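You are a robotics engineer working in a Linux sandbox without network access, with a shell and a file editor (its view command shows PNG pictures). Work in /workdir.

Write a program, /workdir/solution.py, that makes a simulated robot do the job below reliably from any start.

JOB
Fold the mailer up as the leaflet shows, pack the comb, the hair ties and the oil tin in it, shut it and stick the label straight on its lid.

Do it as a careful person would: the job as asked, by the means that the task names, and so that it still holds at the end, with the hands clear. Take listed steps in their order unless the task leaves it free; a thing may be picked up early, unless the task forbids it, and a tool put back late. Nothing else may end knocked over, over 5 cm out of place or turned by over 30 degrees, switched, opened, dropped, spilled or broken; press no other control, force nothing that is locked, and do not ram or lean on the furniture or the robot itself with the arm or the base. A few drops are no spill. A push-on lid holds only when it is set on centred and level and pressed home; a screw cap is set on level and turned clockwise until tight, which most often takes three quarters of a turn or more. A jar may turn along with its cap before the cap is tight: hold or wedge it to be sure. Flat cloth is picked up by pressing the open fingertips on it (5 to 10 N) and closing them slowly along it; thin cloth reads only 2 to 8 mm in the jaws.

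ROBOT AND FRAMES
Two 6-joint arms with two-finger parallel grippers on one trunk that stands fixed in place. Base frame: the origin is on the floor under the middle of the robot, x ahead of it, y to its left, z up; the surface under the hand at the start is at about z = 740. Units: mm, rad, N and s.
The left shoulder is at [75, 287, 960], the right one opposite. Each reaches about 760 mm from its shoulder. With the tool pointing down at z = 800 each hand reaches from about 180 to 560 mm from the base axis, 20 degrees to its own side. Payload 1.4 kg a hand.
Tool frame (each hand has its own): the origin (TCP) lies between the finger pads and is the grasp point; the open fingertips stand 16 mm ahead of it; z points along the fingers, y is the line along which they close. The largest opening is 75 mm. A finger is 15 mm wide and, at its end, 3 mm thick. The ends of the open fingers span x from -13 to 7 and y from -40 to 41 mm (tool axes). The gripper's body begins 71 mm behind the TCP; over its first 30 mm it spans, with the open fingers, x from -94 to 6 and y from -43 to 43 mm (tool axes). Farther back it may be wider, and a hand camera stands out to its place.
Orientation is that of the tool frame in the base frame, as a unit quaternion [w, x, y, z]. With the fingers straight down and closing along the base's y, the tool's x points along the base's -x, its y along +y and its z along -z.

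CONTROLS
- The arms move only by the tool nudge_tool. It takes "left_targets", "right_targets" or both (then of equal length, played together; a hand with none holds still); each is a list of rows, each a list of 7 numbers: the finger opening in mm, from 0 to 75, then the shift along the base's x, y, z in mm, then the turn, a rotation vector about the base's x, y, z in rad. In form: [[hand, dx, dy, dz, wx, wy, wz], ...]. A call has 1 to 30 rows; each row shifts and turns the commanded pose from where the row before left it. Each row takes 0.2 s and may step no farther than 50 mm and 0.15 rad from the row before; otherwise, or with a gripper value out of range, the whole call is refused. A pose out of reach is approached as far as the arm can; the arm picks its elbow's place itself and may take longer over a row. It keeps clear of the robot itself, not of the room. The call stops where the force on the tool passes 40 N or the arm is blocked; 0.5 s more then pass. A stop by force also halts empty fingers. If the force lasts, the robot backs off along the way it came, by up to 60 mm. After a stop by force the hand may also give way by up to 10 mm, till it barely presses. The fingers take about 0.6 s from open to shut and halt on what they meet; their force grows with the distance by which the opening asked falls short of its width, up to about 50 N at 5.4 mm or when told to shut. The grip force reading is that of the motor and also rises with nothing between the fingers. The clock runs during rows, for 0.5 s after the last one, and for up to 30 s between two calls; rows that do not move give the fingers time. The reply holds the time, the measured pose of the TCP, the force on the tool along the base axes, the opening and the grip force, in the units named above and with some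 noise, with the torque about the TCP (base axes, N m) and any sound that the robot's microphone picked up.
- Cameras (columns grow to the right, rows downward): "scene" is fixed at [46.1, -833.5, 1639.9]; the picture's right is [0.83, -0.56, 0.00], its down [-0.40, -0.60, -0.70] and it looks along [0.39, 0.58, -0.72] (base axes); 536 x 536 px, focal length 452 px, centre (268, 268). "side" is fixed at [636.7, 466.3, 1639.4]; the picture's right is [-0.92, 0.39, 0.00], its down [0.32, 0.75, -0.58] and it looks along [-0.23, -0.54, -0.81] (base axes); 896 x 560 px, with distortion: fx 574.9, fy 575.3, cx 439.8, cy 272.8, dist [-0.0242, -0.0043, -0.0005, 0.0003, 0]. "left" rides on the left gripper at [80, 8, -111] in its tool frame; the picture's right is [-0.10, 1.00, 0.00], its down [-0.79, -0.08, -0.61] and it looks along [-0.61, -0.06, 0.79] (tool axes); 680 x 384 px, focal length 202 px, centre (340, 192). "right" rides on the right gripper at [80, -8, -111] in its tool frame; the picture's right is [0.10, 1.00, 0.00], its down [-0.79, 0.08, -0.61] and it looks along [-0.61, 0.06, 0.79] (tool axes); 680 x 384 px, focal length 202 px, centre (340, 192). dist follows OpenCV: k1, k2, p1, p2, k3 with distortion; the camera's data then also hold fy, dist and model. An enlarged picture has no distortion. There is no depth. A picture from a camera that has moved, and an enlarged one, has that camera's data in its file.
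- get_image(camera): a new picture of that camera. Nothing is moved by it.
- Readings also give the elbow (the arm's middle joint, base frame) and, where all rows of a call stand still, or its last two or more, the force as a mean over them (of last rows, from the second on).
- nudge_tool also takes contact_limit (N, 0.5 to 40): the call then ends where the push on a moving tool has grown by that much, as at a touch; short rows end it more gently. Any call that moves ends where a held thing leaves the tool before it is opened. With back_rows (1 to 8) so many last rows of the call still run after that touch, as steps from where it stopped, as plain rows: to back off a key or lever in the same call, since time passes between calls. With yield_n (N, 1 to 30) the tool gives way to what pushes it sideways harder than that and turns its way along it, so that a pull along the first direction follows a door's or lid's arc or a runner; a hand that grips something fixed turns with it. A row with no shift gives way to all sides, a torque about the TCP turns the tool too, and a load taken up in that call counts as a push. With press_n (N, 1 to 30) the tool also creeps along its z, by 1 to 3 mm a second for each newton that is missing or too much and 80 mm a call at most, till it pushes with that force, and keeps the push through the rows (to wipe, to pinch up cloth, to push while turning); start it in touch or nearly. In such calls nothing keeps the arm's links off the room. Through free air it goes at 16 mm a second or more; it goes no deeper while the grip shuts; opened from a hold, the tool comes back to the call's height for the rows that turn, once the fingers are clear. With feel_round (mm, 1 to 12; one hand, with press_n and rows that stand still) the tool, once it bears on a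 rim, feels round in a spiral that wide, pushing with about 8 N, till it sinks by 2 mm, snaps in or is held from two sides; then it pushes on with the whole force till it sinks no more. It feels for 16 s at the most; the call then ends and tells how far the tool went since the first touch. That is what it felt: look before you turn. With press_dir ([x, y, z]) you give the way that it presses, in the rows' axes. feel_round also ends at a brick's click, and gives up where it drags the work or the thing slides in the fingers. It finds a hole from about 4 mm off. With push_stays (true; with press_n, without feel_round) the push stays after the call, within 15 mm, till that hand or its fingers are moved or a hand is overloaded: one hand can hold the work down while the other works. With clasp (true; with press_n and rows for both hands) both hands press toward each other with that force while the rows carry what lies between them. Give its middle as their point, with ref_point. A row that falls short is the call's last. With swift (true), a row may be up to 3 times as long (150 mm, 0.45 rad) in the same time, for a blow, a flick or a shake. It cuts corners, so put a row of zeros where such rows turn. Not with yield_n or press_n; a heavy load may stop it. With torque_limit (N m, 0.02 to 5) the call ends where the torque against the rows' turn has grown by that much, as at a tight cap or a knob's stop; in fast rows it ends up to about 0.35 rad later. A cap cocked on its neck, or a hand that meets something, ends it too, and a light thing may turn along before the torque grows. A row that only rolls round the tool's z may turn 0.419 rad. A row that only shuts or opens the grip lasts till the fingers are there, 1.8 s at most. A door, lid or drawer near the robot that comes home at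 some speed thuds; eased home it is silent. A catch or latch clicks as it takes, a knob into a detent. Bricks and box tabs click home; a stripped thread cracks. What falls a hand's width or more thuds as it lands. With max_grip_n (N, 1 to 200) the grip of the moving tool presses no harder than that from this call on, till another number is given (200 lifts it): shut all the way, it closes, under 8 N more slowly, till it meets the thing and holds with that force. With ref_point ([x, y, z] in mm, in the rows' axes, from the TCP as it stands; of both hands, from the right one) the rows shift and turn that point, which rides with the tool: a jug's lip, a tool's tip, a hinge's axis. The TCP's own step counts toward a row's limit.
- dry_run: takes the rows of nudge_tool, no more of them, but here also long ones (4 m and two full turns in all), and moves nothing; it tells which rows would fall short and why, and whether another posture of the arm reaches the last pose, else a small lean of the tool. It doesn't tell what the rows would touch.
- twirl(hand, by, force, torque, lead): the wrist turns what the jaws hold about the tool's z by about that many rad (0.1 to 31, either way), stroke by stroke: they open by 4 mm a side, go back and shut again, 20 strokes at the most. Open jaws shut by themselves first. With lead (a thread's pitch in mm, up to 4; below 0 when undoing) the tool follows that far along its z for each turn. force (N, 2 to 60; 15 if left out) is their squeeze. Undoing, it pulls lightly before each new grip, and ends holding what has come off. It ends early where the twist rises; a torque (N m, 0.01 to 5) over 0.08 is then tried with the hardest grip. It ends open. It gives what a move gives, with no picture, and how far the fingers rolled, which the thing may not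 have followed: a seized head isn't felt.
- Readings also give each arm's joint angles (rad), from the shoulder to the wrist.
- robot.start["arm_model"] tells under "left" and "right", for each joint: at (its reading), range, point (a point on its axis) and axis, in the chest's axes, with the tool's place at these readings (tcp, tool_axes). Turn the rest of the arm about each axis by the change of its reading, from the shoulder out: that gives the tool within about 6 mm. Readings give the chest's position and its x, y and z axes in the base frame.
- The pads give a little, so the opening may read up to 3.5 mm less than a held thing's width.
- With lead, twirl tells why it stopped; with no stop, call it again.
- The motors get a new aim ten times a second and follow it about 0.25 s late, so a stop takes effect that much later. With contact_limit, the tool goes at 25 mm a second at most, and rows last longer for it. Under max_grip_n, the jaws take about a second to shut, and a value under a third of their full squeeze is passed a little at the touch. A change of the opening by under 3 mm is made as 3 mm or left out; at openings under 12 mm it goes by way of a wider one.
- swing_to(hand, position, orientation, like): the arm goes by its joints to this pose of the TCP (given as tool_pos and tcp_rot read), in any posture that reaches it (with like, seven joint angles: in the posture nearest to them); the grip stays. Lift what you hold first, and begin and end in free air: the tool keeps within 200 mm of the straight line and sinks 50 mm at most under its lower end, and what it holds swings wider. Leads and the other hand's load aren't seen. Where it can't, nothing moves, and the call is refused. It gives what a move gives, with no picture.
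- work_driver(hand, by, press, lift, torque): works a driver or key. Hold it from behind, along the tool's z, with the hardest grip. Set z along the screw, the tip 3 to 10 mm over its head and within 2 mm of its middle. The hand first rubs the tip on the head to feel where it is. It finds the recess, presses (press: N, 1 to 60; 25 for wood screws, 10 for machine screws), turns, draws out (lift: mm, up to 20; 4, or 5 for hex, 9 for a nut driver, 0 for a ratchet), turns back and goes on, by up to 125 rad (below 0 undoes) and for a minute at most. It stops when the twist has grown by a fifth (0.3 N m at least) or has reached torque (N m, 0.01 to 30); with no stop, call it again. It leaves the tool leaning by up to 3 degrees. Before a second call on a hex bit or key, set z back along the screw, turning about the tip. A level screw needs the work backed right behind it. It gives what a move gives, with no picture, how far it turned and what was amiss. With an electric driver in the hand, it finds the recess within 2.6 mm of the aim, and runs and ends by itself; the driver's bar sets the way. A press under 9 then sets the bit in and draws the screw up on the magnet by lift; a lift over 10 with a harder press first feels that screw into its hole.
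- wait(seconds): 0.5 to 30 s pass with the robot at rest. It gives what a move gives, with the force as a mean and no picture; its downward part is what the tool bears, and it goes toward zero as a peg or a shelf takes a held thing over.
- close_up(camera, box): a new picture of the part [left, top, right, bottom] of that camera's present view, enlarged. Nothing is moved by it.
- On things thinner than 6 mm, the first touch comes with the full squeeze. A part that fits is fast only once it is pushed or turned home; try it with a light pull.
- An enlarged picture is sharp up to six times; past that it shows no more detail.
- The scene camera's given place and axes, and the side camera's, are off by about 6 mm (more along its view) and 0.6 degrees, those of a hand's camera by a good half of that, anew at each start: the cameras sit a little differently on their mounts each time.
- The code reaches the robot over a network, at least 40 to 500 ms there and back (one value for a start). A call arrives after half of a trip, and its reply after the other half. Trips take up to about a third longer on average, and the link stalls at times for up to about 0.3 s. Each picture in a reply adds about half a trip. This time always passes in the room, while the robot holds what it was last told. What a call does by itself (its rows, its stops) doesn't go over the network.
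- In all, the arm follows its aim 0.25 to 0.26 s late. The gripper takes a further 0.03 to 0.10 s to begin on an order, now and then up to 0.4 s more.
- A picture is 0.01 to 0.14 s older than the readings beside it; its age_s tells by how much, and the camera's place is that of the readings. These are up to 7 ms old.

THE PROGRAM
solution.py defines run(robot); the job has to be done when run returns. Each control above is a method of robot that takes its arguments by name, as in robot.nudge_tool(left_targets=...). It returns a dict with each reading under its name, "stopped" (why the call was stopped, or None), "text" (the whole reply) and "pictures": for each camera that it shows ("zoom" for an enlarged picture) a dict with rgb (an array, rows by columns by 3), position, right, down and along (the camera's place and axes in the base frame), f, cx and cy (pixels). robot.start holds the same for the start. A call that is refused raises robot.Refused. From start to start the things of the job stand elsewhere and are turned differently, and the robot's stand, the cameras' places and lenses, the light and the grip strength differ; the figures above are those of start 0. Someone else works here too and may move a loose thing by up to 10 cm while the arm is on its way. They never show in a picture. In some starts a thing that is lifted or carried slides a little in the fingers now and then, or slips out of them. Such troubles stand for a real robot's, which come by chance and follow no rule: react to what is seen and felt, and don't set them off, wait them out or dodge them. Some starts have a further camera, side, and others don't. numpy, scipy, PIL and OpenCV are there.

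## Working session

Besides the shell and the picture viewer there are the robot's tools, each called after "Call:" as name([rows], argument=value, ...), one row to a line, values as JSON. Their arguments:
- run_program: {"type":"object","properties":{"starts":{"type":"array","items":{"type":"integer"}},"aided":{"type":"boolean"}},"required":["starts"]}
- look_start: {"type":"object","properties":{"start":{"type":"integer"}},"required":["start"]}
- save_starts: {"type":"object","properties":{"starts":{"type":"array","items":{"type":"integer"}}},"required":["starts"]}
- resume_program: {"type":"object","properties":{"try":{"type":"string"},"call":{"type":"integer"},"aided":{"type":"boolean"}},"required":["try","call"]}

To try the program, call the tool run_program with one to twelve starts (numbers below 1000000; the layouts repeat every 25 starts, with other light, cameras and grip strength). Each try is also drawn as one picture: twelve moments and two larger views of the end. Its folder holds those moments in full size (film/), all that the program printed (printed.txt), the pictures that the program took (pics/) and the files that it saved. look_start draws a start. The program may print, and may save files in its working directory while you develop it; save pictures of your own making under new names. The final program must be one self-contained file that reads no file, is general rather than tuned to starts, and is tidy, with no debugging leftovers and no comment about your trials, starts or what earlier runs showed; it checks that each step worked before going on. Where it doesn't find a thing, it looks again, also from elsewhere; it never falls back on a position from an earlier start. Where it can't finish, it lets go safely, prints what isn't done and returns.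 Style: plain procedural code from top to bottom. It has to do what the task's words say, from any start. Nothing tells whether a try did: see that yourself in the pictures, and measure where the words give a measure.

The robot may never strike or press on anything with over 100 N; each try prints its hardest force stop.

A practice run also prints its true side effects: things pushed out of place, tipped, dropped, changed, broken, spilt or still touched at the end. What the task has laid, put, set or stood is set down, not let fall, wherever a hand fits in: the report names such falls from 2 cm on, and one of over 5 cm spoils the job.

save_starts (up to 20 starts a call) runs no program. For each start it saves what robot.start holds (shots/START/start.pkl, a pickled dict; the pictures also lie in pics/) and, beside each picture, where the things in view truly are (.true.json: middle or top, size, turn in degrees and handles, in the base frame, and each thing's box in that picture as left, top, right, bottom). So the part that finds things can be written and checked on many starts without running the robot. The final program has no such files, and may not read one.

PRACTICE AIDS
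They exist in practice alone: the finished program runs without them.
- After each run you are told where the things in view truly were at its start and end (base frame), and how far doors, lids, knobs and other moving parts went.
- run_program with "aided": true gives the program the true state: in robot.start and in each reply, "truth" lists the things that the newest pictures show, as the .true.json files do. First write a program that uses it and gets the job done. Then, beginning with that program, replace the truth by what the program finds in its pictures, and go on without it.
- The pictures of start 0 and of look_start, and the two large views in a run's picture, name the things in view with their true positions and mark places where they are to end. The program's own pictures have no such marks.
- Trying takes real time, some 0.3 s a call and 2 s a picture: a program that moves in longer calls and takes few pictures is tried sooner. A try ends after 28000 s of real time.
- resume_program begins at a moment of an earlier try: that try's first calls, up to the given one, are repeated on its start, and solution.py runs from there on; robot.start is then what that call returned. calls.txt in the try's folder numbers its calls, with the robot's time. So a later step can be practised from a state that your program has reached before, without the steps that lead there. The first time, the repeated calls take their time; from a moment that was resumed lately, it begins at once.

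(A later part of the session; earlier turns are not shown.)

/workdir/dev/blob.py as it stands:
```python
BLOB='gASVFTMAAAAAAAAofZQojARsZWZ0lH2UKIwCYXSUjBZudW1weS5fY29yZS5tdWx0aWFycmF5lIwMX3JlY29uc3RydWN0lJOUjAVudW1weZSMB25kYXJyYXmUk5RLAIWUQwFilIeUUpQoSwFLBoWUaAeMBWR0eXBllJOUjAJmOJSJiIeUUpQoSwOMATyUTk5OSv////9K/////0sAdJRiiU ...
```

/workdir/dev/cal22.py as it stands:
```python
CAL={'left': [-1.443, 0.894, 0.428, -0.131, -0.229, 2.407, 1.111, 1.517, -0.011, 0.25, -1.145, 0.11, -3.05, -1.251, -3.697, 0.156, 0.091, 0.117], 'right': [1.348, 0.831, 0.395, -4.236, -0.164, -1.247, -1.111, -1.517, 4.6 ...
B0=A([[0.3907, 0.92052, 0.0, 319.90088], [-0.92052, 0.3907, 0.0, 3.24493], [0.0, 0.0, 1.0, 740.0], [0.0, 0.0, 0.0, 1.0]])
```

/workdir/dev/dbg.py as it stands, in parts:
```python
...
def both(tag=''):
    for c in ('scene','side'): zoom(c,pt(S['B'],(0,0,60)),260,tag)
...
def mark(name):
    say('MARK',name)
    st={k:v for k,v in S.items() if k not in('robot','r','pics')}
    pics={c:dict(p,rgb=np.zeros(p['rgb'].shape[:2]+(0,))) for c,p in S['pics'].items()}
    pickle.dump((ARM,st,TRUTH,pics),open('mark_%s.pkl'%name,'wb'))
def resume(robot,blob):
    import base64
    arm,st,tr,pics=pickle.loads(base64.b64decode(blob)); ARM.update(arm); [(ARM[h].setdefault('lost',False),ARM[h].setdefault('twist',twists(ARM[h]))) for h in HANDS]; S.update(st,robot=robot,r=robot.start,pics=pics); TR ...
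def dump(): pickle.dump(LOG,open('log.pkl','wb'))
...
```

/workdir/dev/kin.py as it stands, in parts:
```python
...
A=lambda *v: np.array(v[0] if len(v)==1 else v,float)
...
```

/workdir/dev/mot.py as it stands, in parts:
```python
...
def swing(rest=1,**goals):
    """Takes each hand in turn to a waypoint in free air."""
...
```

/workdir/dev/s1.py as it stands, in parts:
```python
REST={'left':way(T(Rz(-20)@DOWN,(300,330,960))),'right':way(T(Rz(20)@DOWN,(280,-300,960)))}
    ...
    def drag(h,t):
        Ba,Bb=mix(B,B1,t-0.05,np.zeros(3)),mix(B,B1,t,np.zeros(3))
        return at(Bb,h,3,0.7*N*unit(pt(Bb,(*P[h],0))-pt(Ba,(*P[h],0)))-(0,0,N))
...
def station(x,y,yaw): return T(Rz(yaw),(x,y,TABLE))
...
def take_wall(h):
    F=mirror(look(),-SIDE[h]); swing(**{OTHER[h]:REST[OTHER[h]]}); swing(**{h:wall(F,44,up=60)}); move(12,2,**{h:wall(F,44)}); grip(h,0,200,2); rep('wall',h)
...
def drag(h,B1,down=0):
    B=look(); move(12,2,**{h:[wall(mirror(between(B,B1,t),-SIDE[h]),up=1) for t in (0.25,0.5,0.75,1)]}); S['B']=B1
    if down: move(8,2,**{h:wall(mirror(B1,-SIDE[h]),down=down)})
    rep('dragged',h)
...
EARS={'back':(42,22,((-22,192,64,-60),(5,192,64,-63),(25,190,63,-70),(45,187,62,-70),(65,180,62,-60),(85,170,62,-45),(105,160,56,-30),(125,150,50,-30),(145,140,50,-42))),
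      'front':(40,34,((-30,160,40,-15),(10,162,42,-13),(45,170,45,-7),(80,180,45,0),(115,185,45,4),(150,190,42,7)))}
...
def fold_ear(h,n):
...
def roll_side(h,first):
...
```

```bash
cd /workdir; cat dev/s1.py; cat dev/e13.py; cat tools/mk.sh
```

```text
REST={'left':way(T(Rz(-20)@DOWN,(300,330,960))),'right':way(T(Rz(20)@DOWN,(280,-300,960)))}
def slide(B1,pl,pr,N=5,cams=(120,240),az=90):
    B=S['B']; P=dict(left=pl,right=pr)
    def at(B,h,z,F=(0,0,0)): s=SIDE[h]; return hand(WORLD,pt(B,(*P[h],z))-(0,0,TABLE),lean(az*s,15),toward(cams[s>0]),0,push=F)
    def drag(h,t):
        Ba,Bb=mix(B,B1,t-0.05,np.zeros(3)),mix(B,B1,t,np.zeros(3))
        return at(Bb,h,3,0.7*N*unit(pt(Bb,(*P[h],0))-pt(Ba,(*P[h],0)))-(0,0,N))
    swing(**{h:at(B,h,90) for h in HANDS})
    move(12,2,**{h:[at(B,h,6),at(B,h,3,(0,0,-N))] for h in HANDS})
    move(8,3,**{h:[drag(h,t) for t in np.linspace(0,1,6)] for h in HANDS})
    S['B']=B1
    move(15,0,**{h:[at(B1,h,4),at(B1,h,100)] for h in HANDS})
    S['B']=truthB(); say(S['B'][:3,3],TRUTH['mailer']['yaw'])
def anchor(h,F,p,z,x,w=0,force=15):
    g=hand(F,(*p,3),z,x,w); swing(**{h:shifted(g,(0,0,80))})
    move(15,0,**{h:shifted(g,(0,0,7))}); move(3,1,**{h:[g,dict(g,push=A(0,0,-force))]}); rep('anchor',h)
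def look(tag=''):
    S['B']=truthB(); S['bends']=true_bends(); return S['B']
def lever(h,F,edge,out,x,top,N=12,G=13):
    """One finger bears on the card, the other takes the edge by friction, and the hand rolls about the first."""
    f=-toward(out); p=A(edge)+67*f[:2]
    def at(l,w=75,push=N): return hand(F,(*(p-f[:2]*(75-max(w,60))/2),3),lean(out,l),toward(x),w,finger=f,push=(0,0,-push))
    g=at(-5.5,75,0)
    swing(**{h:shifted(g,(0,0,50))}); move(12,2,**{h:shifted(g,(0,0,11))}); trim(h)
    move(3,0,**{h:[g,at(-5.5),at(-4.5)]})
    move(3,4,dict(max_grip_n=G),**{h:[dict(at(-4.5),w=w) for w in range(72,44,-3)]}); w=S['r'][h+'_width']; rep('shut',h)
    move(1,1,dict(max_grip_n=G),**{h:dict(at(1,w),w=0)}); w=S['r'][h+'_width']; rep('slow',h)
    if w>40: move(5,1,dict(max_grip_n=G),**{h:dict(at(top,w),w=0)})
    held=S['r'][h+'_width']>40
    if held: hold(7)
    rep('rolled',h); w=min(75,S['r'][h+'_width']+8); grip(h,w,200,0)
    move(8,0,**{h:[way(mix(aim(h),g['G'],0.15,g['pivot']),w,pivot=g['pivot']),shifted(g,(0,0,50),w=75)]}); rep('up',h)
    return held
CREASE=0.021
def hinge(name):
    """The crease's length, and its place and outward direction on the flat blank."""
    _,at,out,poly=PANELS[name]; along=poly@A(out[1],-out[0]); return np.ptp(along),A(at),A(out)
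def against(B,name,bends,p,angle,z,x,rest=0,w=0,finger=None):
    """The waypoint that holds a panel at this angle, with the tips on its outer face at p."""
    length,at,out=hinge(name); F=panel_frame(name,{**bends,name:angle})
    force=CREASE*length*np.clip(angle-rest,0,0.4*angle+8.4)/((A(p)-at)@out)
    return hand(B,pt(F,(*p,-2.5)),z,x,w,finger,F[:3,2]*force)
def sprung(angle): return 0.59*angle
def hold(seconds): take(S['robot'].wait(seconds=seconds))
def overbend(h,B,name,p,plan,cam,rest,top,press=0,secs=8):
    plan=A(plan)
    def at(a,rest,extra=0):
        az,tilt=(np.interp(a,plan[:,0],plan[:,i]) for i in (1,2))
        g=against(B,name,{},p,a,lean(az,tilt),toward(az+cam),rest)
        return dict(g,push=g['push']-A(0,0,extra+0.5*np.linalg.norm(g['push'])*np.clip((a-60)/30,0,1)))
    move(6,1,**{h:[at(a,rest) for a in np.linspace(plan[0,0],top,9)]}); rep('top',h)
    if press: move(6,2,**{h:at(top+4,rest,press)}); rep('press',h)
    hold(secs); rep('held',h)
    rest=sprung(top)
    move(10,1,**{h:[at(a,rest) for a in np.linspace(top,rest-15,7)[1:]]}); rep('back',h)
def tpose(n):
    t=TRUTH[n]; return S['off']@T(Rz(t['yaw']),(*t['centre'][:2],740))
def carry(n,width,to,tilt,yaw):
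    h='left'
    for _ in range(2):
        F=tpose(n); az=0 if F[0,0]>0 else 180
        if n=='oil tin': F=T(Rz(-10),F[:3,3]); az=0
        g=hand(F,(0,0,5),lean(az,tilt),toward(az+180),75)
        swing(left=shifted(g,(0,0,90)))
    move(12,3,left=g); grip(h,0,15,6); rep('got',h)
    rise(70,20,h); p=hand(T(Rz(yaw),(*to,740)),(0,0,4),lean(0,tilt),toward(180),0)
    move(left=shifted(p,(0,0,70))); move(10,2,left=p); grip(h,75); rise(90,25,h)
def lift_off(*hands,by=70):
    move(8,0,**{h:way(T(None,(0,0,4))@aim(h)) for h in hands}); rise(by,20,*hands)
def station(x,y,yaw): return T(Rz(yaw),(x,y,TABLE))
def between(B0,B1,t): return mix(B0,B1,np.clip(t,0,1),np.zeros(3))
def raise_front():
    for i in range(3):
        if lever('left',look(),(0,-124),-90,180,46): break
    anchor('left',look(),(50,40),lean(-50,30),toward(180),0,18); B=look()
    def f(p): return hand(B,p,lean(85,30),toward(-5),0)
    def g(a,rest=24): return against(B,'front',{},(78,-116),a,lean(85,30+a/9),toward(-5),rest)
    swing(right=f((78,-129,70))); move(10,1,right=[f((78,-129,18)),f((78,-117,18))]); rep('under','right')
    for a in (40,60,80,100): move(6,1,right=[g(a-10),g(a)]); rep('push %d'%a,'right')
    hold(4); move(10,0,right=[g(a,60) for a in (80,60,45)]+[f((78,-125,35)),f((85,-125,100))]); lift_off('left'); swing(right=REST['right']); rep('off','right')
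    mark('A2')
    finish_front()
def finish_front():
    h='left'; B=look(); B1=station(340,70,-42); B2=station(365,50,-55)
    def p(B,a,w=0,r=40,down=0): g=hand(B@panel_frame('front',{'front':a}),(25,-59-r,1.5),(0,1,0),(-1,0,0),w); return dict(g,push=A(0,0,-down))
    swing(left=p(B,60,50,105)); move(10,2,left=p(B,60,50)); rep('round',h); grip(h,0,200,3); rep('pinch',h)
    S['B']=B1
    move(8,1,left=[p(between(B,B1,(a-60)/50),a,down=max(0,a-90)/12) for a in (75,90,105,120,135)]); rep('135',h)
    move(5,2,left=p(B1,146,down=7)); rep('146',h); hold(7); rep('held',h)
    S['B']=B2
    move(8,2,left=[p(B1,135,down=3),p(B1,115,down=1),p(B1,90),p(B2,88)]); rep('back',h)
    grip(h,40,200,1); move(15,0,left=p(B2,88,40,110)); rep('off',h)
def wall(F,w=0,down=0,up=0):
    """Holds the front wall near the end that is away from the work."""
    return shifted(hand(F@T(None,(0,-59,0))@T(Rx(2)),(-58,0,42),lean(0,22),toward(180),w),(0,0,up),push=A(0,0,-down))
def take_wall(h):
    F=mirror(look(),-SIDE[h]); swing(**{OTHER[h]:REST[OTHER[h]]}); swing(**{h:wall(F,44,up=60)}); move(12,2,**{h:wall(F,44)}); grip(h,0,200,2); rep('wall',h)
def leave_wall(h):
    move(8,0,**{h:way(aim(h))}); grip(h,36,200,1); move(15,0,**{h:way(aim(h)@T(None,(0,0,-50)))})
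def drag(h,B1,down=0):
    B=look(); move(12,2,**{h:[wall(mirror(between(B,B1,t),-SIDE[h]),up=1) for t in (0.25,0.5,0.75,1)]}); S['B']=B1
    if down: move(8,2,**{h:wall(mirror(B1,-SIDE[h]),down=down)})
    rep('dragged',h)
def tipped(F,angle,edge): return F@T(None,(-edge,0,0))@T(Ry(-angle))@T(None,(edge,0,0))
def raise_back():
    h='left'; take_wall('right'); drag('right',station(345,55,-52)); F=mirror(look(),-1); U=tipped(F,8,150)
    def pinch(F,th,phi,tw,w=0,out=0): return hand(F@panel_frame(('wing',1),{'back':th,('wing',1):phi}),(120+out,193,1.5),Rz(tw)@A(-1,0,0),Rz(tw)@A(0,-1,0),w)
    move(8,1,right=wall(U)); rep('tipped','right')
    g=hand(U,(122,193,4),lean(180,73),toward(-90),40)
    swing(left=shifted(g,F[:3,0]*50+(0,0,60))); move(12,2,left=[shifted(g,F[:3,0]*45+(0,0,8)),g]); rep('round',h); grip(h,0,15,3); rep('pinch',h)
    move(8,1,right=wall(F),left=pinch(F,8,22,0)); rep('down',h); leave_wall('right')
    anchor('right',look(),(-58,20),lean(152,36),toward(-5),0,22); F=mirror(look(),-1)
    def pull(th,phi,tw,rest=0):
        g=pinch(F,th,phi,tw); M=F@panel_frame('back',{'back':th})
        return dict(g,push=M[:3,2]*np.clip((th-rest)*0.06,0,2.6),pivot=pt(np.linalg.inv(g['G'])@M,(120,124,1.5)))
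    for k in ((30,16,0),(45,10,7),(60,5,15),(75,0,22),(90,-2,28)): move(8,1,left=pull(*k)); rep('pull %d'%k[0],h)
    hold(5); rep('raised',h)
    move(8,1,left=[pull(70,2,20,50),pull(50,6,10,50)]); grip(h,30,200,1); move(10,1,left=pinch(F,50,6,10,30,60)); rep('let go',h); lift_off('right',by=90)
    need('back wall',30,70); mark('B2')
    finish_back()
def finish_back():
    h='left'
    anchor('right',look(),(199,-8),lean(0,0),toward(-90),58,25); B=look()
    move(15,0,left=[hand(B,p,lean(az,t),toward(az-90),0) for p,az,t in (((-190,150,60),-10,65),((-170,140,24),-10,62))])
    move(10,1,left=[hand(B,p,lean(az,t),toward(az-90)-(0,0,dip),0) for p,az,t,dip in (((-110,130,24),-25,62,.2),((-50,118,28),-38,65,.45),((20,104,32),-47,66,.45))]); rep('under',h)
    plan=A((45,-47,66,.45),(60,-48,64,.3),(75,-50,60,.1),(90,-50,55,0),(110,-45,45,0),(130,-45,35,0),(150,-45,25,0))
    def g(a,rest=44,down=0):
        az,tilt,dip=(np.interp(a,plan[:,0],plan[:,i]) for i in (1,2,3))
        g=against(B,'back',{},(20,116),a,lean(az,tilt),toward(az-90)-(0,0,dip),rest)
        return dict(g,push=g['push']-A(0,0,down+np.interp(a,(60,90,120),(0,1.2,0))))
    for a in (60,80,100,120,139): move(6,1,left=[g(a-10),g(a,down=max(0,a-110)/12)]); rep('push %d'%a,h)
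    move(6,2,left=g(143,down=12)); rep('press',h); z0=pt(here(h),TIP)[2]
    for down in np.arange(14,22,0.7):
        move(6,2,left=g(143,down=down)); rep('press %d'%down,h)
        if z0-pt(here(h),TIP)[2]>5.3: break
    move(6,1,left=g(148,down=5)); rep('ease',h); hold(5); rep('held',h); hold(7); rep('held',h)
    move(10,1,left=[g(a,88) for a in (135,120,100,85,70)]); rep('back',h)
    move(15,0,left=hand(B,(-150,140,60),lean(-25,60),toward(-115),0)); rise(120,30,h); lift_off('right'); rep('done',h)
    look(); swing(**REST); need('back wall',82,95); need('front wall',80,95)
WALLS={'front':88,'back':86}
EARS={'back':(42,22,((-22,192,64,-60),(5,192,64,-63),(25,190,63,-70),(45,187,62,-70),(65,180,62,-60),(85,170,62,-45),(105,160,56,-30),(125,150,50,-30),(145,140,50,-42))),
      'front':(40,34,((-30,160,40,-15),(10,162,42,-13),(45,170,45,-7),(80,180,45,0),(115,185,45,4),(150,190,42,7)))}
def slant(az,tilt,roll):
    """Pointing direction and camera side: at no roll the camera hangs under the hand."""
    z=lean(az,tilt); return z,rot(z*np.radians(roll))@lean(az,tilt-90)
def fold_ear(h,n):
    F=mirror(look(),SIDE[h]); r,u,plan=EARS[n]; plan=A(plan)
    def f(a,rest=0,out=0,up=0):
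        g=against(F,(n+' ear',1),WALLS,(95+r+out,(59+u)*(1 if n=='back' else -1)),a,*slant(*(np.interp(a,plan[:,0],plan[:,i]) for i in (1,2,3))),rest)
        return shifted(g,(0,0,up),push=g['push'])
    def lift(a): return np.interp(a,(-10,40,90,130),(0,6,4,-3)) if n=='back' else 0
    a0=plan[0,0]
    swing(**{h:f(a0-6,out=28)}); move(12,1,**{h:f(a0)}); rep('at',h)
    for a in (25,45,65,90,120,141): move(7,1,**{h:[f(b,up=lift(b)) for b in (a-12,a)]}); rep('%s %d'%(n,a),h)
    hold(7); rep('held',h)
    move(7,1,**{h:[f(a,88,up=z if n=='back' else 0) for a,z in ((130,-8),(110,-13),(92,-13))]}); rep('down',h)
    move(10,0,**{h:[f(72,88,up=-8),shifted(f(72,88),F[:3,0]*25+(0,0,10))]}); S['bends'][n+' ear',SIDE[h]]=88; rep('off',h)
CURL=((8,8,50,12),(20,25,50,12),(35,45,42,12),(50,60,25,25),(65,70,5,60),(78,85,0,75),(86,105,0,75),(88,122,0,66))
def roll_side(h,first):
    o=OTHER[h]; F=mirror(look(),SIDE[h]); R=Rx(20)
    def f(a,b,t,w):
        bends={('outer',1):a,('top',1):b/2,('inner',1):b/2}; M=panel_frame(('inner',1),bends)
        return hand(F,pt(M,(218,-20,-2)),R@lean(180,t),R@toward(-90),w,(-1,0,1),M[:3,2]*min(2.5,b/50))
    move(8,1,**{o:wall(tipped(F,8.5,100))}); rep('tipped',o)
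    g=f(*CURL[0]); swing(**{h:shifted(g,F[:3,0]*35+(0,0,40))}); move(12,2,**{h:[shifted(g,F[:3,0]*30),g]}); rep('under',h)
    move(8,1,**{o:wall(F,down=12)}); rep('down',h); F=mirror(look(),SIDE[h])
    for k in CURL[1:]: move(6,1,**{h:f(*k)}); rep('curl %d %d'%k[:2],h)
    mark('L'+h[0]); lock_side(h,first)
def lock_side(h,first):
    o=OTHER[h]; F=mirror(S['B'],SIDE[h]); R=Rx(20)
    def lid(y): return hand(F,(-116,y,135),lean(0,25),toward(-90))
    def f(w,z,down=4): return hand(F,(100,-20,z),R@lean(0,0),R@toward(-90),w,(1,0,0),(0,0,-down))
    if first: leave_wall(o); look(); swing(**{o:lid(125)}); move(8,1,**{o:[lid(70),lid(55)]}); rep('nudged',o)
    F=mirror(look(),SIDE[h]); move(5,1,**{h:f(45,48,0)}); rep('a',h)
    for w,z in ((32,48),(29,41),(26,34),(23,28),(20,23),(17,19),(14,15),(14,9)): move(2,1,**{h:f(w,z)}); rep('w%d z%d'%(w,z),h)
    for _ in range(2): grip(h,0,200,3); rep('squeezed',h); grip(h,14,200,2); rep('eased',h)
    move(3,1,**{h:f(14,14,0)}); grip(h,30,200,2); rep('open',h); rise(75,15,h); S['bends'].update({(n,SIDE[h]):90 for n in ('outer','top','inner')})
    press_side(h)
    if first: move(10,0,**{o:lid(110)})
    else: leave_wall(o)
def press_side(h):
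    F=mirror(look(),SIDE[h])
    def top(z,f=0): return hand(F,(91,-15,z),Rx(22)@lean(180,35),toward(-90),0,push=(0,0,-f))
    move(15,0,**{h:top(95)}); move(8,2,**{h:top(76)}); move(3,2,**{h:[top(70,1),top(68,17)]}); rep('pressed',h); hold(2)
    move(8,1,**{h:[top(70),top(110)]}); rep('off',h)
def steps():
    take_wall('right'); drag('right',station(358,-45,-72),14); fold_ear('left','back'); swing(left=REST['left']); mark('I')
    drag('right',station(362,-45,-88),14); fold_ear('left','front'); mark('J')
    roll_side('left',False); swing(**REST); both(); mark('K')
def run(robot):
    resume(robot,BLOB); steps(); dump()
cd /workdir; cat dev/kin.py dev/vis0.py dev/box.py dev/mot.py dev/cal22.py dev/dbg.py "$@" > solution.py; python3 -m py_compile solution.py
```

```bash
cd /workdir; cat dev/dbg.py dev/vis0.py dev/cal22.py dev/e10.py; cat tools/mock.py tools/t14.py tools/t16.py tools/t17.py tools/out.sh tools/blob.py
```

```text
np.set_printoptions(suppress=True,linewidth=200,precision=1)
LOG=[]; TRACE=[]; TRUTH={}
def say(*a):
    with open('out.txt','a') as f: print('%d/%.0f'%(S.get('calls',0),S['r']['clock']),*[np.round(x,1) if isinstance(x,(np.ndarray,float)) else x for x in a],file=f)
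def note(r):
    S['calls']=S.get('calls',0)+1
    for t in r.get('truth') or []: TRUTH[t['name']]=dict(t,at=S['calls'])
    if r.get('stopped'): say('STOPPED',r['stopped'][:200])
    for l in r['text'].split('\n'):
        if re.search('click|sound|heard|thud',l): say('SOUND',l[:200],[k for k in r if 'sound' in k])
    x=[l for l in r['text'].split('\n') if l and not l.startswith(('clock','left_','right_','chest','stops so far','stopped in','left joints','right joints','truth'))]
    if x and 'left_width' in r:
        say('TEXT',x); S['bad']=S.get('bad',0)+1
        if S['bad']>8: dump(); raise SystemExit
def short(n): return ''.join(w[0] for w in n.split()[1:]) if n!='mailer lid' else 'lid'
def angles(): return ' '.join(('%s%s%.*f'%(short(n),'=' if t['at']==S['calls'] else '~',int(abs(t['now'])<3),t['now'])) for n,t in sorted(TRUTH.items()) if 'now' in t and abs(t['now'])>(0.2 if 'outer' in n else 2) and (t['at']==S['calls'] or S.get('all')))
def truthB():
    t=TRUTH['mailer']; return S['off']@T(Rz(t['yaw']),(*t['centre'][:2],740))
def rep(tag,h,finger=None):
    I=np.linalg.inv(S['B']); p=TIP; t=I@truthB() if 'mailer' in TRUTH else np.eye(4)
    say(tag,h[0],pt(I@here(h),p).round().astype(int),'e',(pt(I@here(h),p)-pt(I@aim(h),p)).round().astype(int),'F',(I[:3,:3]@A(S['r'][h+'_ft_force'])).round().astype(int),'w',S['r'][h+'_width'],round(S['r'][h+'_finger_force']),'o',(pt(I@here(OTHER[h]),p)-pt(I@aim(OTHER[h]),p)).round().astype(int),'B',A(t[0,3],t[1,3],np.degrees(np.arctan2(t[1,0],t[0,0]))).round().astype(int),angles())
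def shot(cam,box=None,tag=''):
    r=S['robot'].close_up(camera=cam,box=[int(v) for v in box]) if box is not None else S['robot'].get_image(camera=cam)
    note(r); p=r['pictures']['zoom' if box is not None else cam]
    LOG.append(dict(cam=cam,tag=tag,p=p,r={k:v for k,v in S['r'].items() if k.startswith(('left_','right_','clock'))},truth=r.get('truth'),lead={h:ARM[h]['lead'].copy() for h in HANDS}))
    return p
def zoom(cam,P,rad,tag=''):
    p=S['pics'][cam]; u,z=proj(p,cam_T(p),A(P)); r=rad*p['f']/z; H,Wd=p['rgb'].shape[:2]
    return shot(cam,[max(0,u[0]-r),max(0,u[1]-r),min(Wd,u[0]+r),min(H,u[1]+r)],tag)
def both(tag=''):
    for c in ('scene','side'): zoom(c,pt(S['B'],(0,0,60)),260,tag)
def need(name,lo,hi):
    t=TRUTH['mailer '+name]
    if not lo<=t['now']<=hi and t['at']>S['calls']-10: say('NEED',name,t['now']); both(); dump(); raise SystemExit
def mark(name):
    say('MARK',name)
    st={k:v for k,v in S.items() if k not in('robot','r','pics')}
    pics={c:dict(p,rgb=np.zeros(p['rgb'].shape[:2]+(0,))) for c,p in S['pics'].items()}
    pickle.dump((ARM,st,TRUTH,pics),open('mark_%s.pkl'%name,'wb'))
def resume(robot,blob):
    import base64
    arm,st,tr,pics=pickle.loads(base64.b64decode(blob)); ARM.update(arm); [(ARM[h].setdefault('lost',False),ARM[h].setdefault('twist',twists(ARM[h]))) for h in HANDS]; S.update(st,robot=robot,r=robot.start,pics=pics); TRUTH.update(tr); world22()
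def dump(): pickle.dump(LOG,open('log.pkl','wb'))
def begin22(robot):
    setup(robot); S['pics']=robot.start['pictures']; S['calls']=-1; note(robot.start); S['B']=B0
    for h in HANDS: ARM[h]['cal']=A(CAL[h])
    S['off']=np.eye(4); S['off']=B0@np.linalg.inv(truthB()); world22()
def world22():
    F=T(Rz(-96),(412,-304,740)); S['blocks']=[(F,(-60,-45,0),(60,105,78)),(F,(-200,140,0),(200,300,330))]; S.setdefault('bends',{})
def key(n):
    w=n.split()[1:]; s={'left':-1,'right':1}.get(w[0]); n=' '.join(w[1:] if s else w)
    n={'front wall':'front','back wall':'back','tuck flap':'flap','outer wall':'outer','inner wall':'inner','wall top':'top','lid wing':'wing'}.get(n,n)
    return (n,s) if s else n
def true_bends(): return {key(n):t['now'] for n,t in TRUTH.items() if 'now' in t}
HALF=[(0,297),(63,297),(76,292),(82,283),(83.2,275),(83.2,239),(88,239),(88,231),(144,212),(144,174),(134,157),(119,139),(105,130),(88,126),(88,124),(96,124),(96,122),(127,120),(150.5,106),(150.5,67),(146,62),(146,60.5),(165,60.5),(165,58),(234.5,53),(234.5,-53),(165,-58),(165,-60.5),(146,-60.5),(146,-62),(150.5,-67),(150.5,-106),(127,-120),(96,-122),(96,-124),(10,-124),(7,-117),(0,-114)]
OUT=A(HALF+[(-x,y) for x,y in HALF[-2:0:-1]])
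def cam_T(p): return T(A([p['right'],p['down'],p['along']]).T,p['position'])
def proj(p,C,P):
    d=(P-C[:3,3])@C[:3,:3]; z=np.maximum(d[...,2],1e-3)
    return np.stack([p['cx']+p['f']*d[...,0]/z,p['cy']+p['f']*d[...,1]/z],-1),d[...,2]
def samp(img,uv):
    return cv2.remap(img,(uv[...,0]-0.5).astype('f4'),(uv[...,1]-0.5).astype('f4'),cv2.INTER_LINEAR,borderMode=cv2.BORDER_REPLICATE)
def outline_pts(step=4):
    P=[];N=[]
    for a,b in zip(OUT,np.roll(OUT,-1,0)):
        L=np.linalg.norm(b-a)
        if L<9: continue
        t=(b-a)/L
        for s in np.arange(2.5,L-2,step): P.append(a+t*s); N.append([-t[1],t[0]])
    return np.c_[P,np.full(len(P),3.)],np.c_[N,np.zeros(len(N))]
def fit_cam(p,C,ranges=(25,12,6,3,3)):
    """camera pose in the mailer frame"""
    rgb=p['rgb'].astype('f4'); H,W=rgb.shape[:2]
    P,N=outline_pts()
    for rg in ranges:
        uv,z=proj(p,C,P); uv2,_=proj(p,C,P+N*0.5)
        tv,_=proj(p,C,P+np.cross([0,0,1],N)*0.5); t=tv-uv; t/=np.linalg.norm(t,axis=1)[:,None]+1e-9
        n=np.c_[t[:,1],-t[:,0]]; n*=np.sign(((uv2-uv)*n).sum(1))[:,None]
        s=np.arange(-rg-3,rg+3.1,0.5)
        prof=samp(rgb,uv[:,None]+n[:,None]*s[None,:,None])
        B=prof[...,2]; g=B[:,:-4]-B[:,4:]; sc=s[2:-2]
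        ins=np.roll(prof,3,1)[:,2:-2]; outs=np.roll(prof,-5,1)[:,2:-2]
        good=(ins[...,0]>ins[...,1]*1.08)&(ins[...,2]>0.55*ins[...,0])&(outs[...,2]<0.6*outs[...,0])
        g=np.where(good,g,0); k=g.argmax(1); i=np.arange(len(k))
        ok=(z>20)&(uv[:,0]>3)&(uv[:,0]<W-3)&(uv[:,1]>3)&(uv[:,1]<H-3)&(g[i,k]>15)&(k>2)&(k<len(sc)-3)
        G=B[:,:-4]-B[:,4:]; kk=np.clip(k,2,len(sc)-3); w=np.maximum(np.stack([G[i,kk+j] for j in(-2,-1,0,1,2)],1)-0.5*G[i,kk][:,None],0)
        off=sc[kk]+(w*A(-1,-.5,0,.5,1)).sum(1)/(w.sum(1)+1e-6)
        tgt=uv+n*off[:,None]
        from scipy.optimize import least_squares
        def res(x):
            return ((proj(p,C@T(rot(x[3:]/200),x[:3]),P[ok])[0]-tgt[ok])*n[ok]).sum(1)
        r=least_squares(res,np.zeros(6),loss='cauchy',f_scale=max(0.5,rg/6)); C=C@T(rot(r.x[3:]/200),r.x[:3])
    return C,ok.sum(),np.median(np.abs(r.fun)),P[ok],r.fun
CAL={'left': [-1.443, 0.894, 0.428, -0.131, -0.229, 2.407, 1.111, 1.517, -0.011, 0.25, -1.145, 0.11, -3.05, -1.251, -3.697, 0.156, 0.091, 0.117], 'right': [1.348, 0.831, 0.395, -4.236, -0.164, -1.247, -1.111, -1.517, 4.627, -0.195, -0.676, 0.102, 0.797, 1.324, 5.583, 0.112, 0.198, 0.084]}
B0=A([[0.3907, 0.92052, 0.0, 319.90088], [-0.92052, 0.3907, 0.0, 3.24493], [0.0, 0.0, 1.0, 740.0], [0.0, 0.0, 0.0, 1.0]])
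def run(robot):
    begin22(robot)
    swing(right=REST['right'])
    carry('hair ties',48,(330,520),0,30); carry('oil tin',52,(220,470),0,30); carry('comb',40,(490,490),30,20)
    slide(T(Rz(-50),(375,50,740)),(-110,20),(110,-20))
    swing(right=REST['right']); mark('A')
    raise_front(); mark('B')
    raise_back(); mark('C')
    shift(T(Rz(-90),(350,70,740))); swing(right=REST['right']); mark('D')
    ears('left'); lift_off('right'); swing(**REST); both(); mark('E')
    dump()
exec(open('/workdir/tools/off.py').read())
import sys
exec(open('/workdir/dev/s1.py').read())
np.set_printoptions(suppress=True,linewidth=200,precision=0)
W=dict(j=(99,),plat=999,arm=999,link=999,e=0)
PART=['body']*3+['stalk']*2+['cam']+['motor']*2+['link']*7
def play(tracks,rest=2,**k):
    for h,t in tracks.items():
        a=ARM[h]; Q=A([x[0] for x in t]); m=np.degrees(np.minimum(Q-a['lo'],a['hi']-Q)).min(0)
        W['j']=min(W['j'],(round(m.min()),h[0],int(m.argmin())+1))
        a.update(q=Q[-1],qd=Q[-1],w=t[-1][1],push=t[-1][2],pivot=t[-1][3]); S['r'][h+'_width']=max(t[-1][1],50 if k.get('max_grip_n',200)<20 else 2.5)
        C,r=spheres(h,Q,a['w']); o=OTHER[h]; D,s=spheres(o,ARM[o]['q'][None],ARM[o]['w'])
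        W['plat']=min(W['plat'],(np.hypot(np.maximum(C[...,0]-157,0),np.maximum(C[...,2]-845,0))-r).min())
        W['arm']=min(W['arm'],((np.linalg.norm(C[:,:,None]-D[0],axis=-1)-s).min(-1)-r).min())
        for n,(M,lo,hi) in [(n,(S['B']@panel_frame(n,S['bends']),(*p[3].min(0),0),(*p[3].max(0),3))) for n,p in PANELS.items()]+[('block',b) for b in S['blocks']]+[('table',(np.eye(4),(-999,-999,0),(1999,999,740)))]:
            L=(C-M[:3,3])@M[:3,:3]; d=(np.linalg.norm(L-np.clip(L,lo,hi),axis=-1)-r)[:,10:].min(0)
            if d.min()<W['link']: W['link']=d.min(); W['what']='%s/%s'%(PART[d.argmin()],n)
    return True
def rep(tag,h,*a):
    print('%-12s'%tag,h[0],np.degrees(ARM[h]['q']),'j%s plat %d arm %d link %d %s'%(W['j'],W['plat'],W['arm'],W['link'],W.get('what'))); W.update(j=(99,),plat=999,arm=999,link=999)
def look(*a): return S['B']
def hold(*a): pass
def mark(*a): pass
def need(*a): pass
def both(*a): pass
def trim(*a): pass
def dump(): pass
def init(st,bends):
    S['B']=station(*st); S['bends']=dict(bends); F=T(Rz(-96),(412,-304,740)); S['blocks']=[(F,(-60,-45,0),(60,105,78)),(F,(-200,140,0),(200,300,330))]
    for h in HANDS: q,e=solve(h,REST[h]['G']); ARM[h].update(q=q,qd=q)
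from mock import *
import mock
mock.shot=lambda *a:0
init((356,132,-90),{'front':87,'back':88,('back ear',1):88,('front ear',1):88,('outer',1):90,('top',1):90,('inner',1):90})
S['r']['text']=''
exec(open('/workdir/dev/e13.py').read()); steps()
from mock import *
import mock,io,contextlib
mock.say=lambda *a:0
res=[]
def rep2(tag,h,*a): pass
mock.rep=rep2
def trial(st,fn):
    init(st,{'front':87,'back':88,('back ear',1):88,('front ear',1):88,('outer',1):90,('top',1):90,('inner',1):90})
    F=mirror(S['B'],-1); q,e=solve('right',wall(F)['G']); ARM['right'].update(q=q,qd=q,w=3)
    def sw(rest=1,**g):
        for h,goal in g.items():
            q,e=solve(h,goal['G'])
            if e>3: raise SystemExit
            ARM[h].update(q=q,qd=q)
    mock.swing=sw; W.update(j=(99,),plat=999,arm=999,link=999)
    try: fn()
    except SystemExit: return 'X'
    return '%s p%d a%d l%d %s'%(W['j'],W['plat'],W['arm'],W['link'],W['what'])

if __name__=='__main__':
  for x in (360,385,410):
    for y in (-60,-90):
        for yaw in (-70,-62,-54,-46): print(x,y,yaw,trial((x,y,yaw),lambda:fold_ear('left','back')))
from plan import *
import sys
h=sys.argv[2]; s=SIDE[h]; B=station(*eval(sys.argv[1])); F=mirror(B,s)
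W={'front':90,'back':88}
an=chk(OTHER[h],hand(F,(-58,-59,42),lean(0,22),toward(180),0),B,W,skip=('front',))
def R_(az,t,roll): z=lean(az,t); return z,rot(z*np.radians(roll))@lean(az,t-90)
def ear(a,r=42,u=22): return on(('back ear',1),{**W,('back ear',1):a},95+r,59+u,-2.5)
up=('lid',('wing',s),'back'); skip=[n for n in PANELS if n not in up]
C=[]
AS=(-20,5,25,45,65,85,105,125,143)
for a in AS:
    res=[]
    for az in range(130,211,10):
      for t in (44,50,56,62):
        for roll in range(-75,76,15):
            z,x=R_(az,t,roll); wp=hand(F,ear(a),z,x); G=wp['G']; H=hand_pts(0,h); H=H[H[:,4]>=25]; P=H[:,:3]@G[:3,:3].T+G[:3,3]
            c=min((boxd(P,B,{**W,'back':b},skip)-H[:,3]).min() for b in (85,91))
            c2=(boxd(P,B,{**W,('back ear',s):max(a,0),('front ear',s):-10},up+(('back ear',s),))-H[:,3]).min(); c3=(P[:,2]-743-H[:,3]).min()
            n=panel_frame(('back ear',1),{**W,('back ear',1):a})[:3,2]; face=z@n
            if min(c,c2,c3)<2 or face<(-0.25 if a<10 else 0.1): continue
            r=chk(h,wp,B,W,an['P'])
            if r['e']<1: res.append((min(c/14,c2/9,c3/9,r['jm']/18,r['arm']/35,r['plat']/40,1.3),az,t,roll,r['q'],(round(c),round(c2),round(c3),round(face,2),r['j'],r['jm'],r['arm'],r['plat'])))
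    C.append(res)
gain=lambda c: A([-(1.3-x[0])**2*3 for x in c]); V=gain(C[0]); back=[]
for c0,c1 in zip(C,C[1:]):
    D=np.linalg.norm(A([x[4] for x in c1])[:,None]-A([x[4] for x in c0])[None],axis=2); M=V[None]-1.5*(D**2+0.3*D); back.append(M.argmax(1)); V=M.max(1)+gain(c1)
i=V.argmax(); idx=[i]
for b in back[::-1]: idx.append(b[idx[-1]])
for a,c,i in zip(AS,C,idx[::-1]): x=c[i]; print(a,'%.2f'%x[0],x[1:4],np.degrees(x[4]),*x[5])
cd /workdir; d=$(ls -d runs/* | tail -1); echo $d; cut -c1-${1:-230} $d/out.txt | sed 's/  */ /g; s/\[ /[/g'; ls $d/pics/*zoom.png >/dev/null 2>&1 && python3 tools/mont.py view/a.png ${2:-4} ${3:-420} $(ls $d/pics/*zoom.png | tail -${4:-8})
import sys,base64,glob
d=glob.glob(f'/workdir/runs/{int(sys.argv[1]):03d}_*')[0]
open('/workdir/dev/blob.py','w').write('BLOB=%r\n'%base64.b64encode(open(f'{d}/mark_{sys.argv[2]}.pkl','rb').read()).decode())
print(d,[l for l in open(d+'/out.txt') if 'MARK '+sys.argv[2] in l])
```

View /workdir/start0/pics/000_side.png

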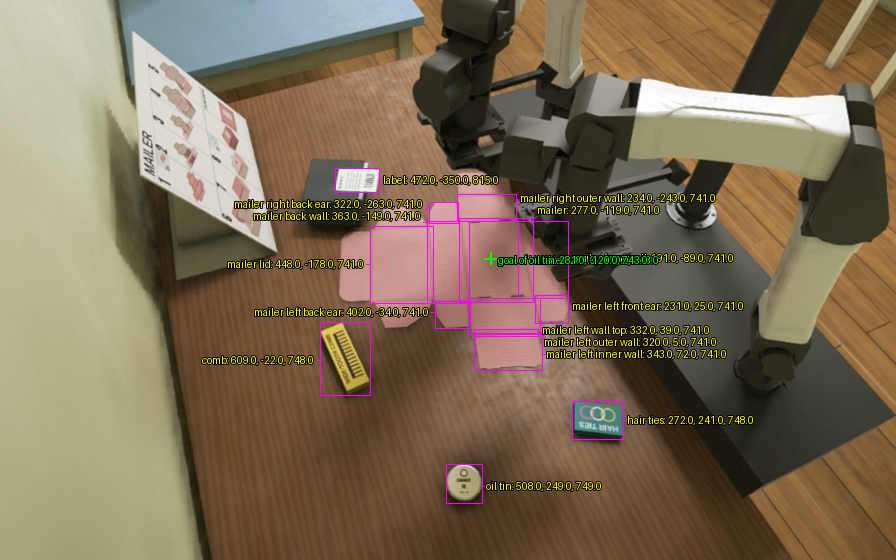

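```bash
cd /workdir/tools; sed -i 's/^import sys$/import sys\nSIDE={"left":-1,"right":1}; OTHER={"left":"right","right":"left"}/' t17.py; cat plan.py | head -45; time python3 t17.py "375,-70,-75" left
```

```text
from geo import *
def sh(r): return '(e%d j%d:%d %s t%d p%d a%d)'%(r['e'],r['j'],r['jm'],str(r['box']).replace("'",""),r['tab'],r['plat'],r['arm'])
def boxd(P,B,bends,skip=()):
    d=np.full(P.shape[:-1],999.)
    for n in PANELS:
        if n in skip: continue
        M=B@panel_frame(n,bends); L=(P-M[:3,3])@M[:3,:3]; i=np.clip(np.int32(np.round(L[...,:2]+500)),0,999)
        d=np.minimum(d,np.hypot(GRID[n][i[...,1],i[...,0]],L[...,2]-1.5)-1.5)
    return d
def cands(h,F,B,p,bends,w,finger,other,grid,skip=(),keep=260):
    W=[hand(F,p,lean(a,t),toward(c),w,finger) for a,t,c in grid]; G=A([x['G'] for x in W]); H=hand_pts(w,h); H=H[H[:,4]>=11]
    P=np.einsum('gij,pj->gpi',G[:,:3,:3],H[:,:3])+G[:,None,:3,3]; need=np.clip(H[:,4]*0.3,3,14)
    s=((boxd(P,B,bends,skip)-H[:,3])/need).min(1)
    s=np.minimum(s,((P[...,2]-740-H[:,3])/need).min(1))
    s=np.minimum(s,(np.hypot(np.maximum(P[...,0]-157,0),np.maximum(P[...,2]-845,0))-H[:,3]).min(1)/42)
    out=[]; q=None; n=0
    order=np.argsort(-np.minimum(s,1.2)+np.random.rand(len(s))*0.01)
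    for i in order:
        if s[i]<-0.3 or len(out)>=keep or n>keep*4: break
        n+=1; a=ARMS[h]; g=G[i]; az=np.arctan2(g[1,3]-a['pt'][0][1],g[0,3]-a['pt'][0][0])
        for j6 in (0.7,-1.5,1.9):
            q,e=ik(a,g,A(0.7,0.7,1.3,0.8,1.57,j6),0,0.0,14)
            if e<1: break
        if e>1: continue
        m=np.degrees(np.minimum(q-a['lo'],a['hi']-q)).min(); Q=arm_pts(h,q,w); L=Q[Q[:,4]>=190]
        sc=min(s[i],m/12,d_plat(Q)/42,((boxd(L[:,:3],B,bends)-L[:,3])/14).min(),(L[:,2]-740-L[:,3]).min()/20)
        if other is not None: sc=min(sc,d_arms(Q[::2],other[::2])/32)
        out.append((grid[i],sc,q,W[i]))
    return out
def plan(h,F,B,steps,other=None,az=range(0,360,15),tilt=(15,25,35,45,55,65),cam=range(0,360,30),lam=0.5,skip=(),keep=260):
    grid=[(a,t,c) for a in az for t in tilt for c in cam]
    C=[cands(h,F,B,p,b,w,f,other,grid,skip,keep) for p,b,w,f in steps]
    if not all(C): print('none at',[i for i,c in enumerate(C) if not c]); return
    gain=lambda c: A([-(1.2-min(x[1],1.2))**2*3 for x in c])
    V=gain(C[0]); back=[]
    for c0,c1 in zip(C,C[1:]):
        D=np.linalg.norm(A([x[2] for x in c1])[:,None]-A([x[2] for x in c0])[None],axis=2); M=V[None]-lam*(D**2+0.3*D); back.append(M.argmax(1)); V=M.max(1)+gain(c1)
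    i=V.argmax(); idx=[i]
    for b in back[::-1]: idx.append(b[idx[-1]])
    for c,i,(p,b,w,f) in zip(C,idx[::-1],steps):
        g,sc,q,wp=c[i]; print(A(p),g,'%.2f'%sc,np.degrees(q),sh(chk(h,wp,B,b,other,q,skip=skip)))
    return V.max()
-20 0.87 (190, 62, -45) [ 14.  37. 132. -21.  33. -99.] 12 22 17 -0.17 6 19 161 155
5 1.17 (190, 62, -45) [ 15.  36. 137. -26.  34. -97.] 20 21 17 0.21 6 21 159 136
25 1.18 (180, 56, -45) [ 22.  31. 145. -38.  49. -81.] 16 27 27 0.33 3 30 135 116
45 1.29 (170, 50, -45) [ 31.  27. 148. -39.  65. -68.] 18 30 30 0.42 3 27 108 105
65 1.30 (160, 50, -45) [ 39.  27. 149. -45.  78. -56.] 23 15 30 0.53 3 26 91 98
85 1.30 (160, 50, -30) [ 40.  27. 145. -41.  78. -40.] 20 16 31 0.69 3 30 83 107
105 1.27 (160, 50, -30) [ 41.  29. 142. -40.  80. -39.] 18 14 31 0.77 3 33 68 110
125 1.17 (150, 50, -30) [ 46.  30. 139. -39.  91. -30.] 19 11 31 0.78 3 36 47 107
143 0.97 (150, 56, -30) [ 45.  35. 140. -50.  90. -30.] 14 12 21 0.78 3 35 46 90
real	0m15.812s
user	0m14.958s
sys	0m0.981s
```

```bash
cd /workdir; python3 - <<'E'
s=open('dev/s1.py').read()
s=s.replace("""      'front':(40,34""","""      'back2':(42,22,((-22,190,62,-48),(5,190,62,-48),(25,182,57,-48),(45,172,52,-46),(65,162,50,-45),(85,160,50,-32),(105,160,50,-30),(125,150,50,-30),(145,150,55,-30))),
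      'front':(40,34""")
s=s.replace("r,u,plan=EARS[n]; plan=A(plan)","r,u,plan=EARS[n+'2' if n=='back' and h=='left' else n]; plan=A(plan)")
open('dev/s1.py','w').write(s)
E
cat > dev/e13.py <<'E'
def steps():
    take_wall('right'); drag('right',station(375,-70,-75),14); fold_ear('left','back'); swing(left=REST['left']); mark('I')
    drag('right',station(375,-65,-88),14); fold_ear('left','front'); mark('J')
    roll_side('left',False); swing(**REST); both(); mark('K')
def run(robot):
    resume(robot,BLOB); steps(); dump()
E
cd tools; python3 t14.py 2>&1 | cut -c1-150; cd ..; python3 tools/blob.py 56 H; tools/mk.sh dev/blob.py dev/s1.py dev/e13.py
```

```text
wall         r [ 55.  37.  99.  28.  79. -31.] j(17, 'r', 4) plat 89 arm 130 link 57 motor/flap
dragged      r [ 24.  20. 126.  31.  68. -77.] j(41, 'r', 6) plat 91 arm 145 link 25 cam/block
at           l [  16.   38.  132.  -23.   33. -103.] j(7, 'l', 6) plat 160 arm 170 link 9 cam/table
back 25      l [ 23.  31. 145. -37.  46. -88.] j(17, 'l', 6) plat 120 arm 146 link 13 cam/table
back 45      l [ 32.  26. 148. -40.  62. -72.] j(27, 'l', 3) plat 110 arm 120 link 33 cam/table
back 65      l [ 40.  25. 148. -42.  75. -59.] j(27, 'l', 3) plat 101 arm 97 link 42 body/('front ear', -1)
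back 90      l [ 42.  26. 144. -40.  79. -43.] j(28, 'l', 3) plat 103 arm 80 link 37 cam/('inner', -1)
back 120     l [ 47.  30. 139. -39.  88. -33.] j(32, 'l', 3) plat 105 arm 52 link 29 cam/('inner', -1)
back 141     l [ 47.  34. 138. -46.  90. -31.] j(37, 'l', 3) plat 93 arm 44 link 16 cam/('inner', -1)
held         l [ 47.  34. 138. -46.  90. -31.] j(99,) plat 999 arm 999 link 999 cam/('inner', -1)
down         l [ 42.  31. 144. -44.  79. -42.] j(31, 'l', 3) plat 94 arm 45 link 17 cam/('inner', -1)
off          l [ 37.  22. 152. -42.  74. -56.] j(23, 'l', 3) plat 93 arm 85 link 24 cam/table
dragged      r [ 29.  17. 131.  23.  71. -59.] j(8, 'l', 4) plat 60 arm 135 link 26 cam/block
at           l [ 44.  12. 151. -21.  73. -37.] j(18, 'l', 3) plat 40 arm 93 link 60 cam/table
front 25     l [ 34.  17. 145. -18.  63. -44.] j(25, 'l', 3) plat 66 arm 94 link 51 cam/table
front 45     l [ 32.  20. 140. -15.  58. -47.] j(32, 'l', 3) plat 107 arm 100 link 46 cam/table
front 65     l [ 31.  23. 133.  -8.  55. -49.] j(37, 'l', 3) plat 122 arm 91 link 45 cam/table
front 90     l [ 32.  27. 126.  -1.  52. -50.] j(44, 'l', 3) plat 135 arm 75 link 26 motor/('wing', -1)
front 120    l [ 34.  30. 121.   3.  52. -49.] j(50, 'l', 5) plat 144 arm 54 link 19 motor/('wing', -1)
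front 141    l [ 37.  31. 118.   7.  53. -49.] j(50, 'l', 5) plat 139 arm 39 link 15 motor/flap
held         l [ 37.  31. 118.   7.  53. -49.] j(99,) plat 999 arm 999 link 999 motor/flap
down         l [ 32.  27. 126.  -1.  52. -50.] j(49, 'l', 3) plat 141 arm 43 link 18 motor/flap
off          l [ 27.  21. 133.  -1.  52. -54.] j(42, 'l', 3) plat 135 arm 80 link 30 motor/('wing', -1)
tipped       r [ 23.  14. 135.  20.  63. -63.] j(40, 'r', 3) plat 110 arm 117 link 33 cam/block
under        l [  3.  32. 139. -15.  41.   3.] j(36, 'l', 3) plat 57 arm 143 link 37 cam/table
down         l [  3.  32. 139. -15.  41.   3.] j(41, 'r', 3) plat 110 arm 232 link 37 cam/block
curl 20 25   l [  6.  24. 139. -10.  43.   7.] j(35, 'l', 3) plat 58 arm 207 link 43 cam/table
curl 35 45   l [ 16.  13. 138.  -3.  55.  17.] j(35, 'l', 3) plat 59 arm 164 link 80 cam/table
curl 50 60   l [ 30.  11. 128.  12.  78.  27.] j(38, 'l', 3) plat 67 arm 116 link 66 body/('wing', -1)
curl 65 70   l [ 42.  19. 111.  31.  99.  38.] j(49, 'l', 3) plat 83 arm 68 link 53 motor/flap
curl 78 85   l [ 46.  26. 104.  36. 104.  43.] j(52, 'l', 4) plat 82 arm 36 link 44 motor/flap
curl 86 105  l [ 47.  30. 103.  33. 104.  44.] j(52, 'l', 4) plat 66 arm 29 link 35 motor/flap
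curl 88 122  l [ 48.  32. 103.  30. 104.  44.] j(56, 'l', 4) plat 57 arm 26 link 33 motor/flap
a            l [ 48.  33. 102.  31. 104.  45.] j(57, 'l', 4) plat 57 arm 18 link 33 motor/flap
w32 z48      l [ 48.  32. 103.  30. 104.  44.] j(57, 'l', 4) plat 57 arm 20 link 33 motor/flap
w29 z41      l [ 48.  33. 104.  29. 104.  44.] j(58, 'l', 4) plat 54 arm 25 link 32 motor/flap
w26 z34      l [ 48.  34. 105.  27. 104.  44.] j(60, 'l', 4) plat 51 arm 26 link 32 motor/flap
w23 z28      l [ 47.  34. 106.  26. 104.  44.] j(61, 'l', 4) plat 49 arm 28 link 32 motor/flap
w20 z23      l [ 47.  35. 106.  25. 104.  44.] j(63, 'l', 4) plat 48 arm 30 link 32 motor/flap
w17 z19      l [ 47.  35. 107.  24. 104.  44.] j(64, 'l', 4) plat 47 arm 32 link 32 motor/flap
w14 z15      l [ 47.  35. 107.  23. 104.  44.] j(65, 'l', 4) plat 47 arm 35 link 31 motor/flap
w14 z9       l [ 47.  36. 108.  22. 104.  44.] j(65, 'l', 4) plat 47 arm 37 link 31 motor/flap
squeezed     l [ 47.  36. 108.  22. 104.  44.] j(66, 'l', 4) plat 47 arm 38 link 31 motor/flap
eased        l [ 47.  36. 108.  22. 104.  44.] j(66, 'l', 4) plat 47 arm 38 link 31 motor/flap
squeezed     l [ 47.  36. 108.  22. 104.  44.] j(66, 'l', 4) plat 47 arm 38 link 31 motor/flap
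eased        l [ 47.  36. 108.  22. 104.  44.] j(66, 'l', 4) plat 47 arm 38 link 31 motor/flap
open         l [ 47.  36. 107.  23. 104.  44.] j(65, 'l', 4) plat 47 arm 36 link 31 motor/flap
pressed      l [ 32.  21. 132. -10.  71.  43.] j(43, 'l', 3) plat 49 arm 34 link 32 motor/flap
off          l [ 32.  14. 129.   1.  71.  43.] j(43, 'l', 3) plat 62 arm 87 link 46 body/('wing', -1)
/workdir/runs/056_start22 ['206/540 MARK H\n']
```

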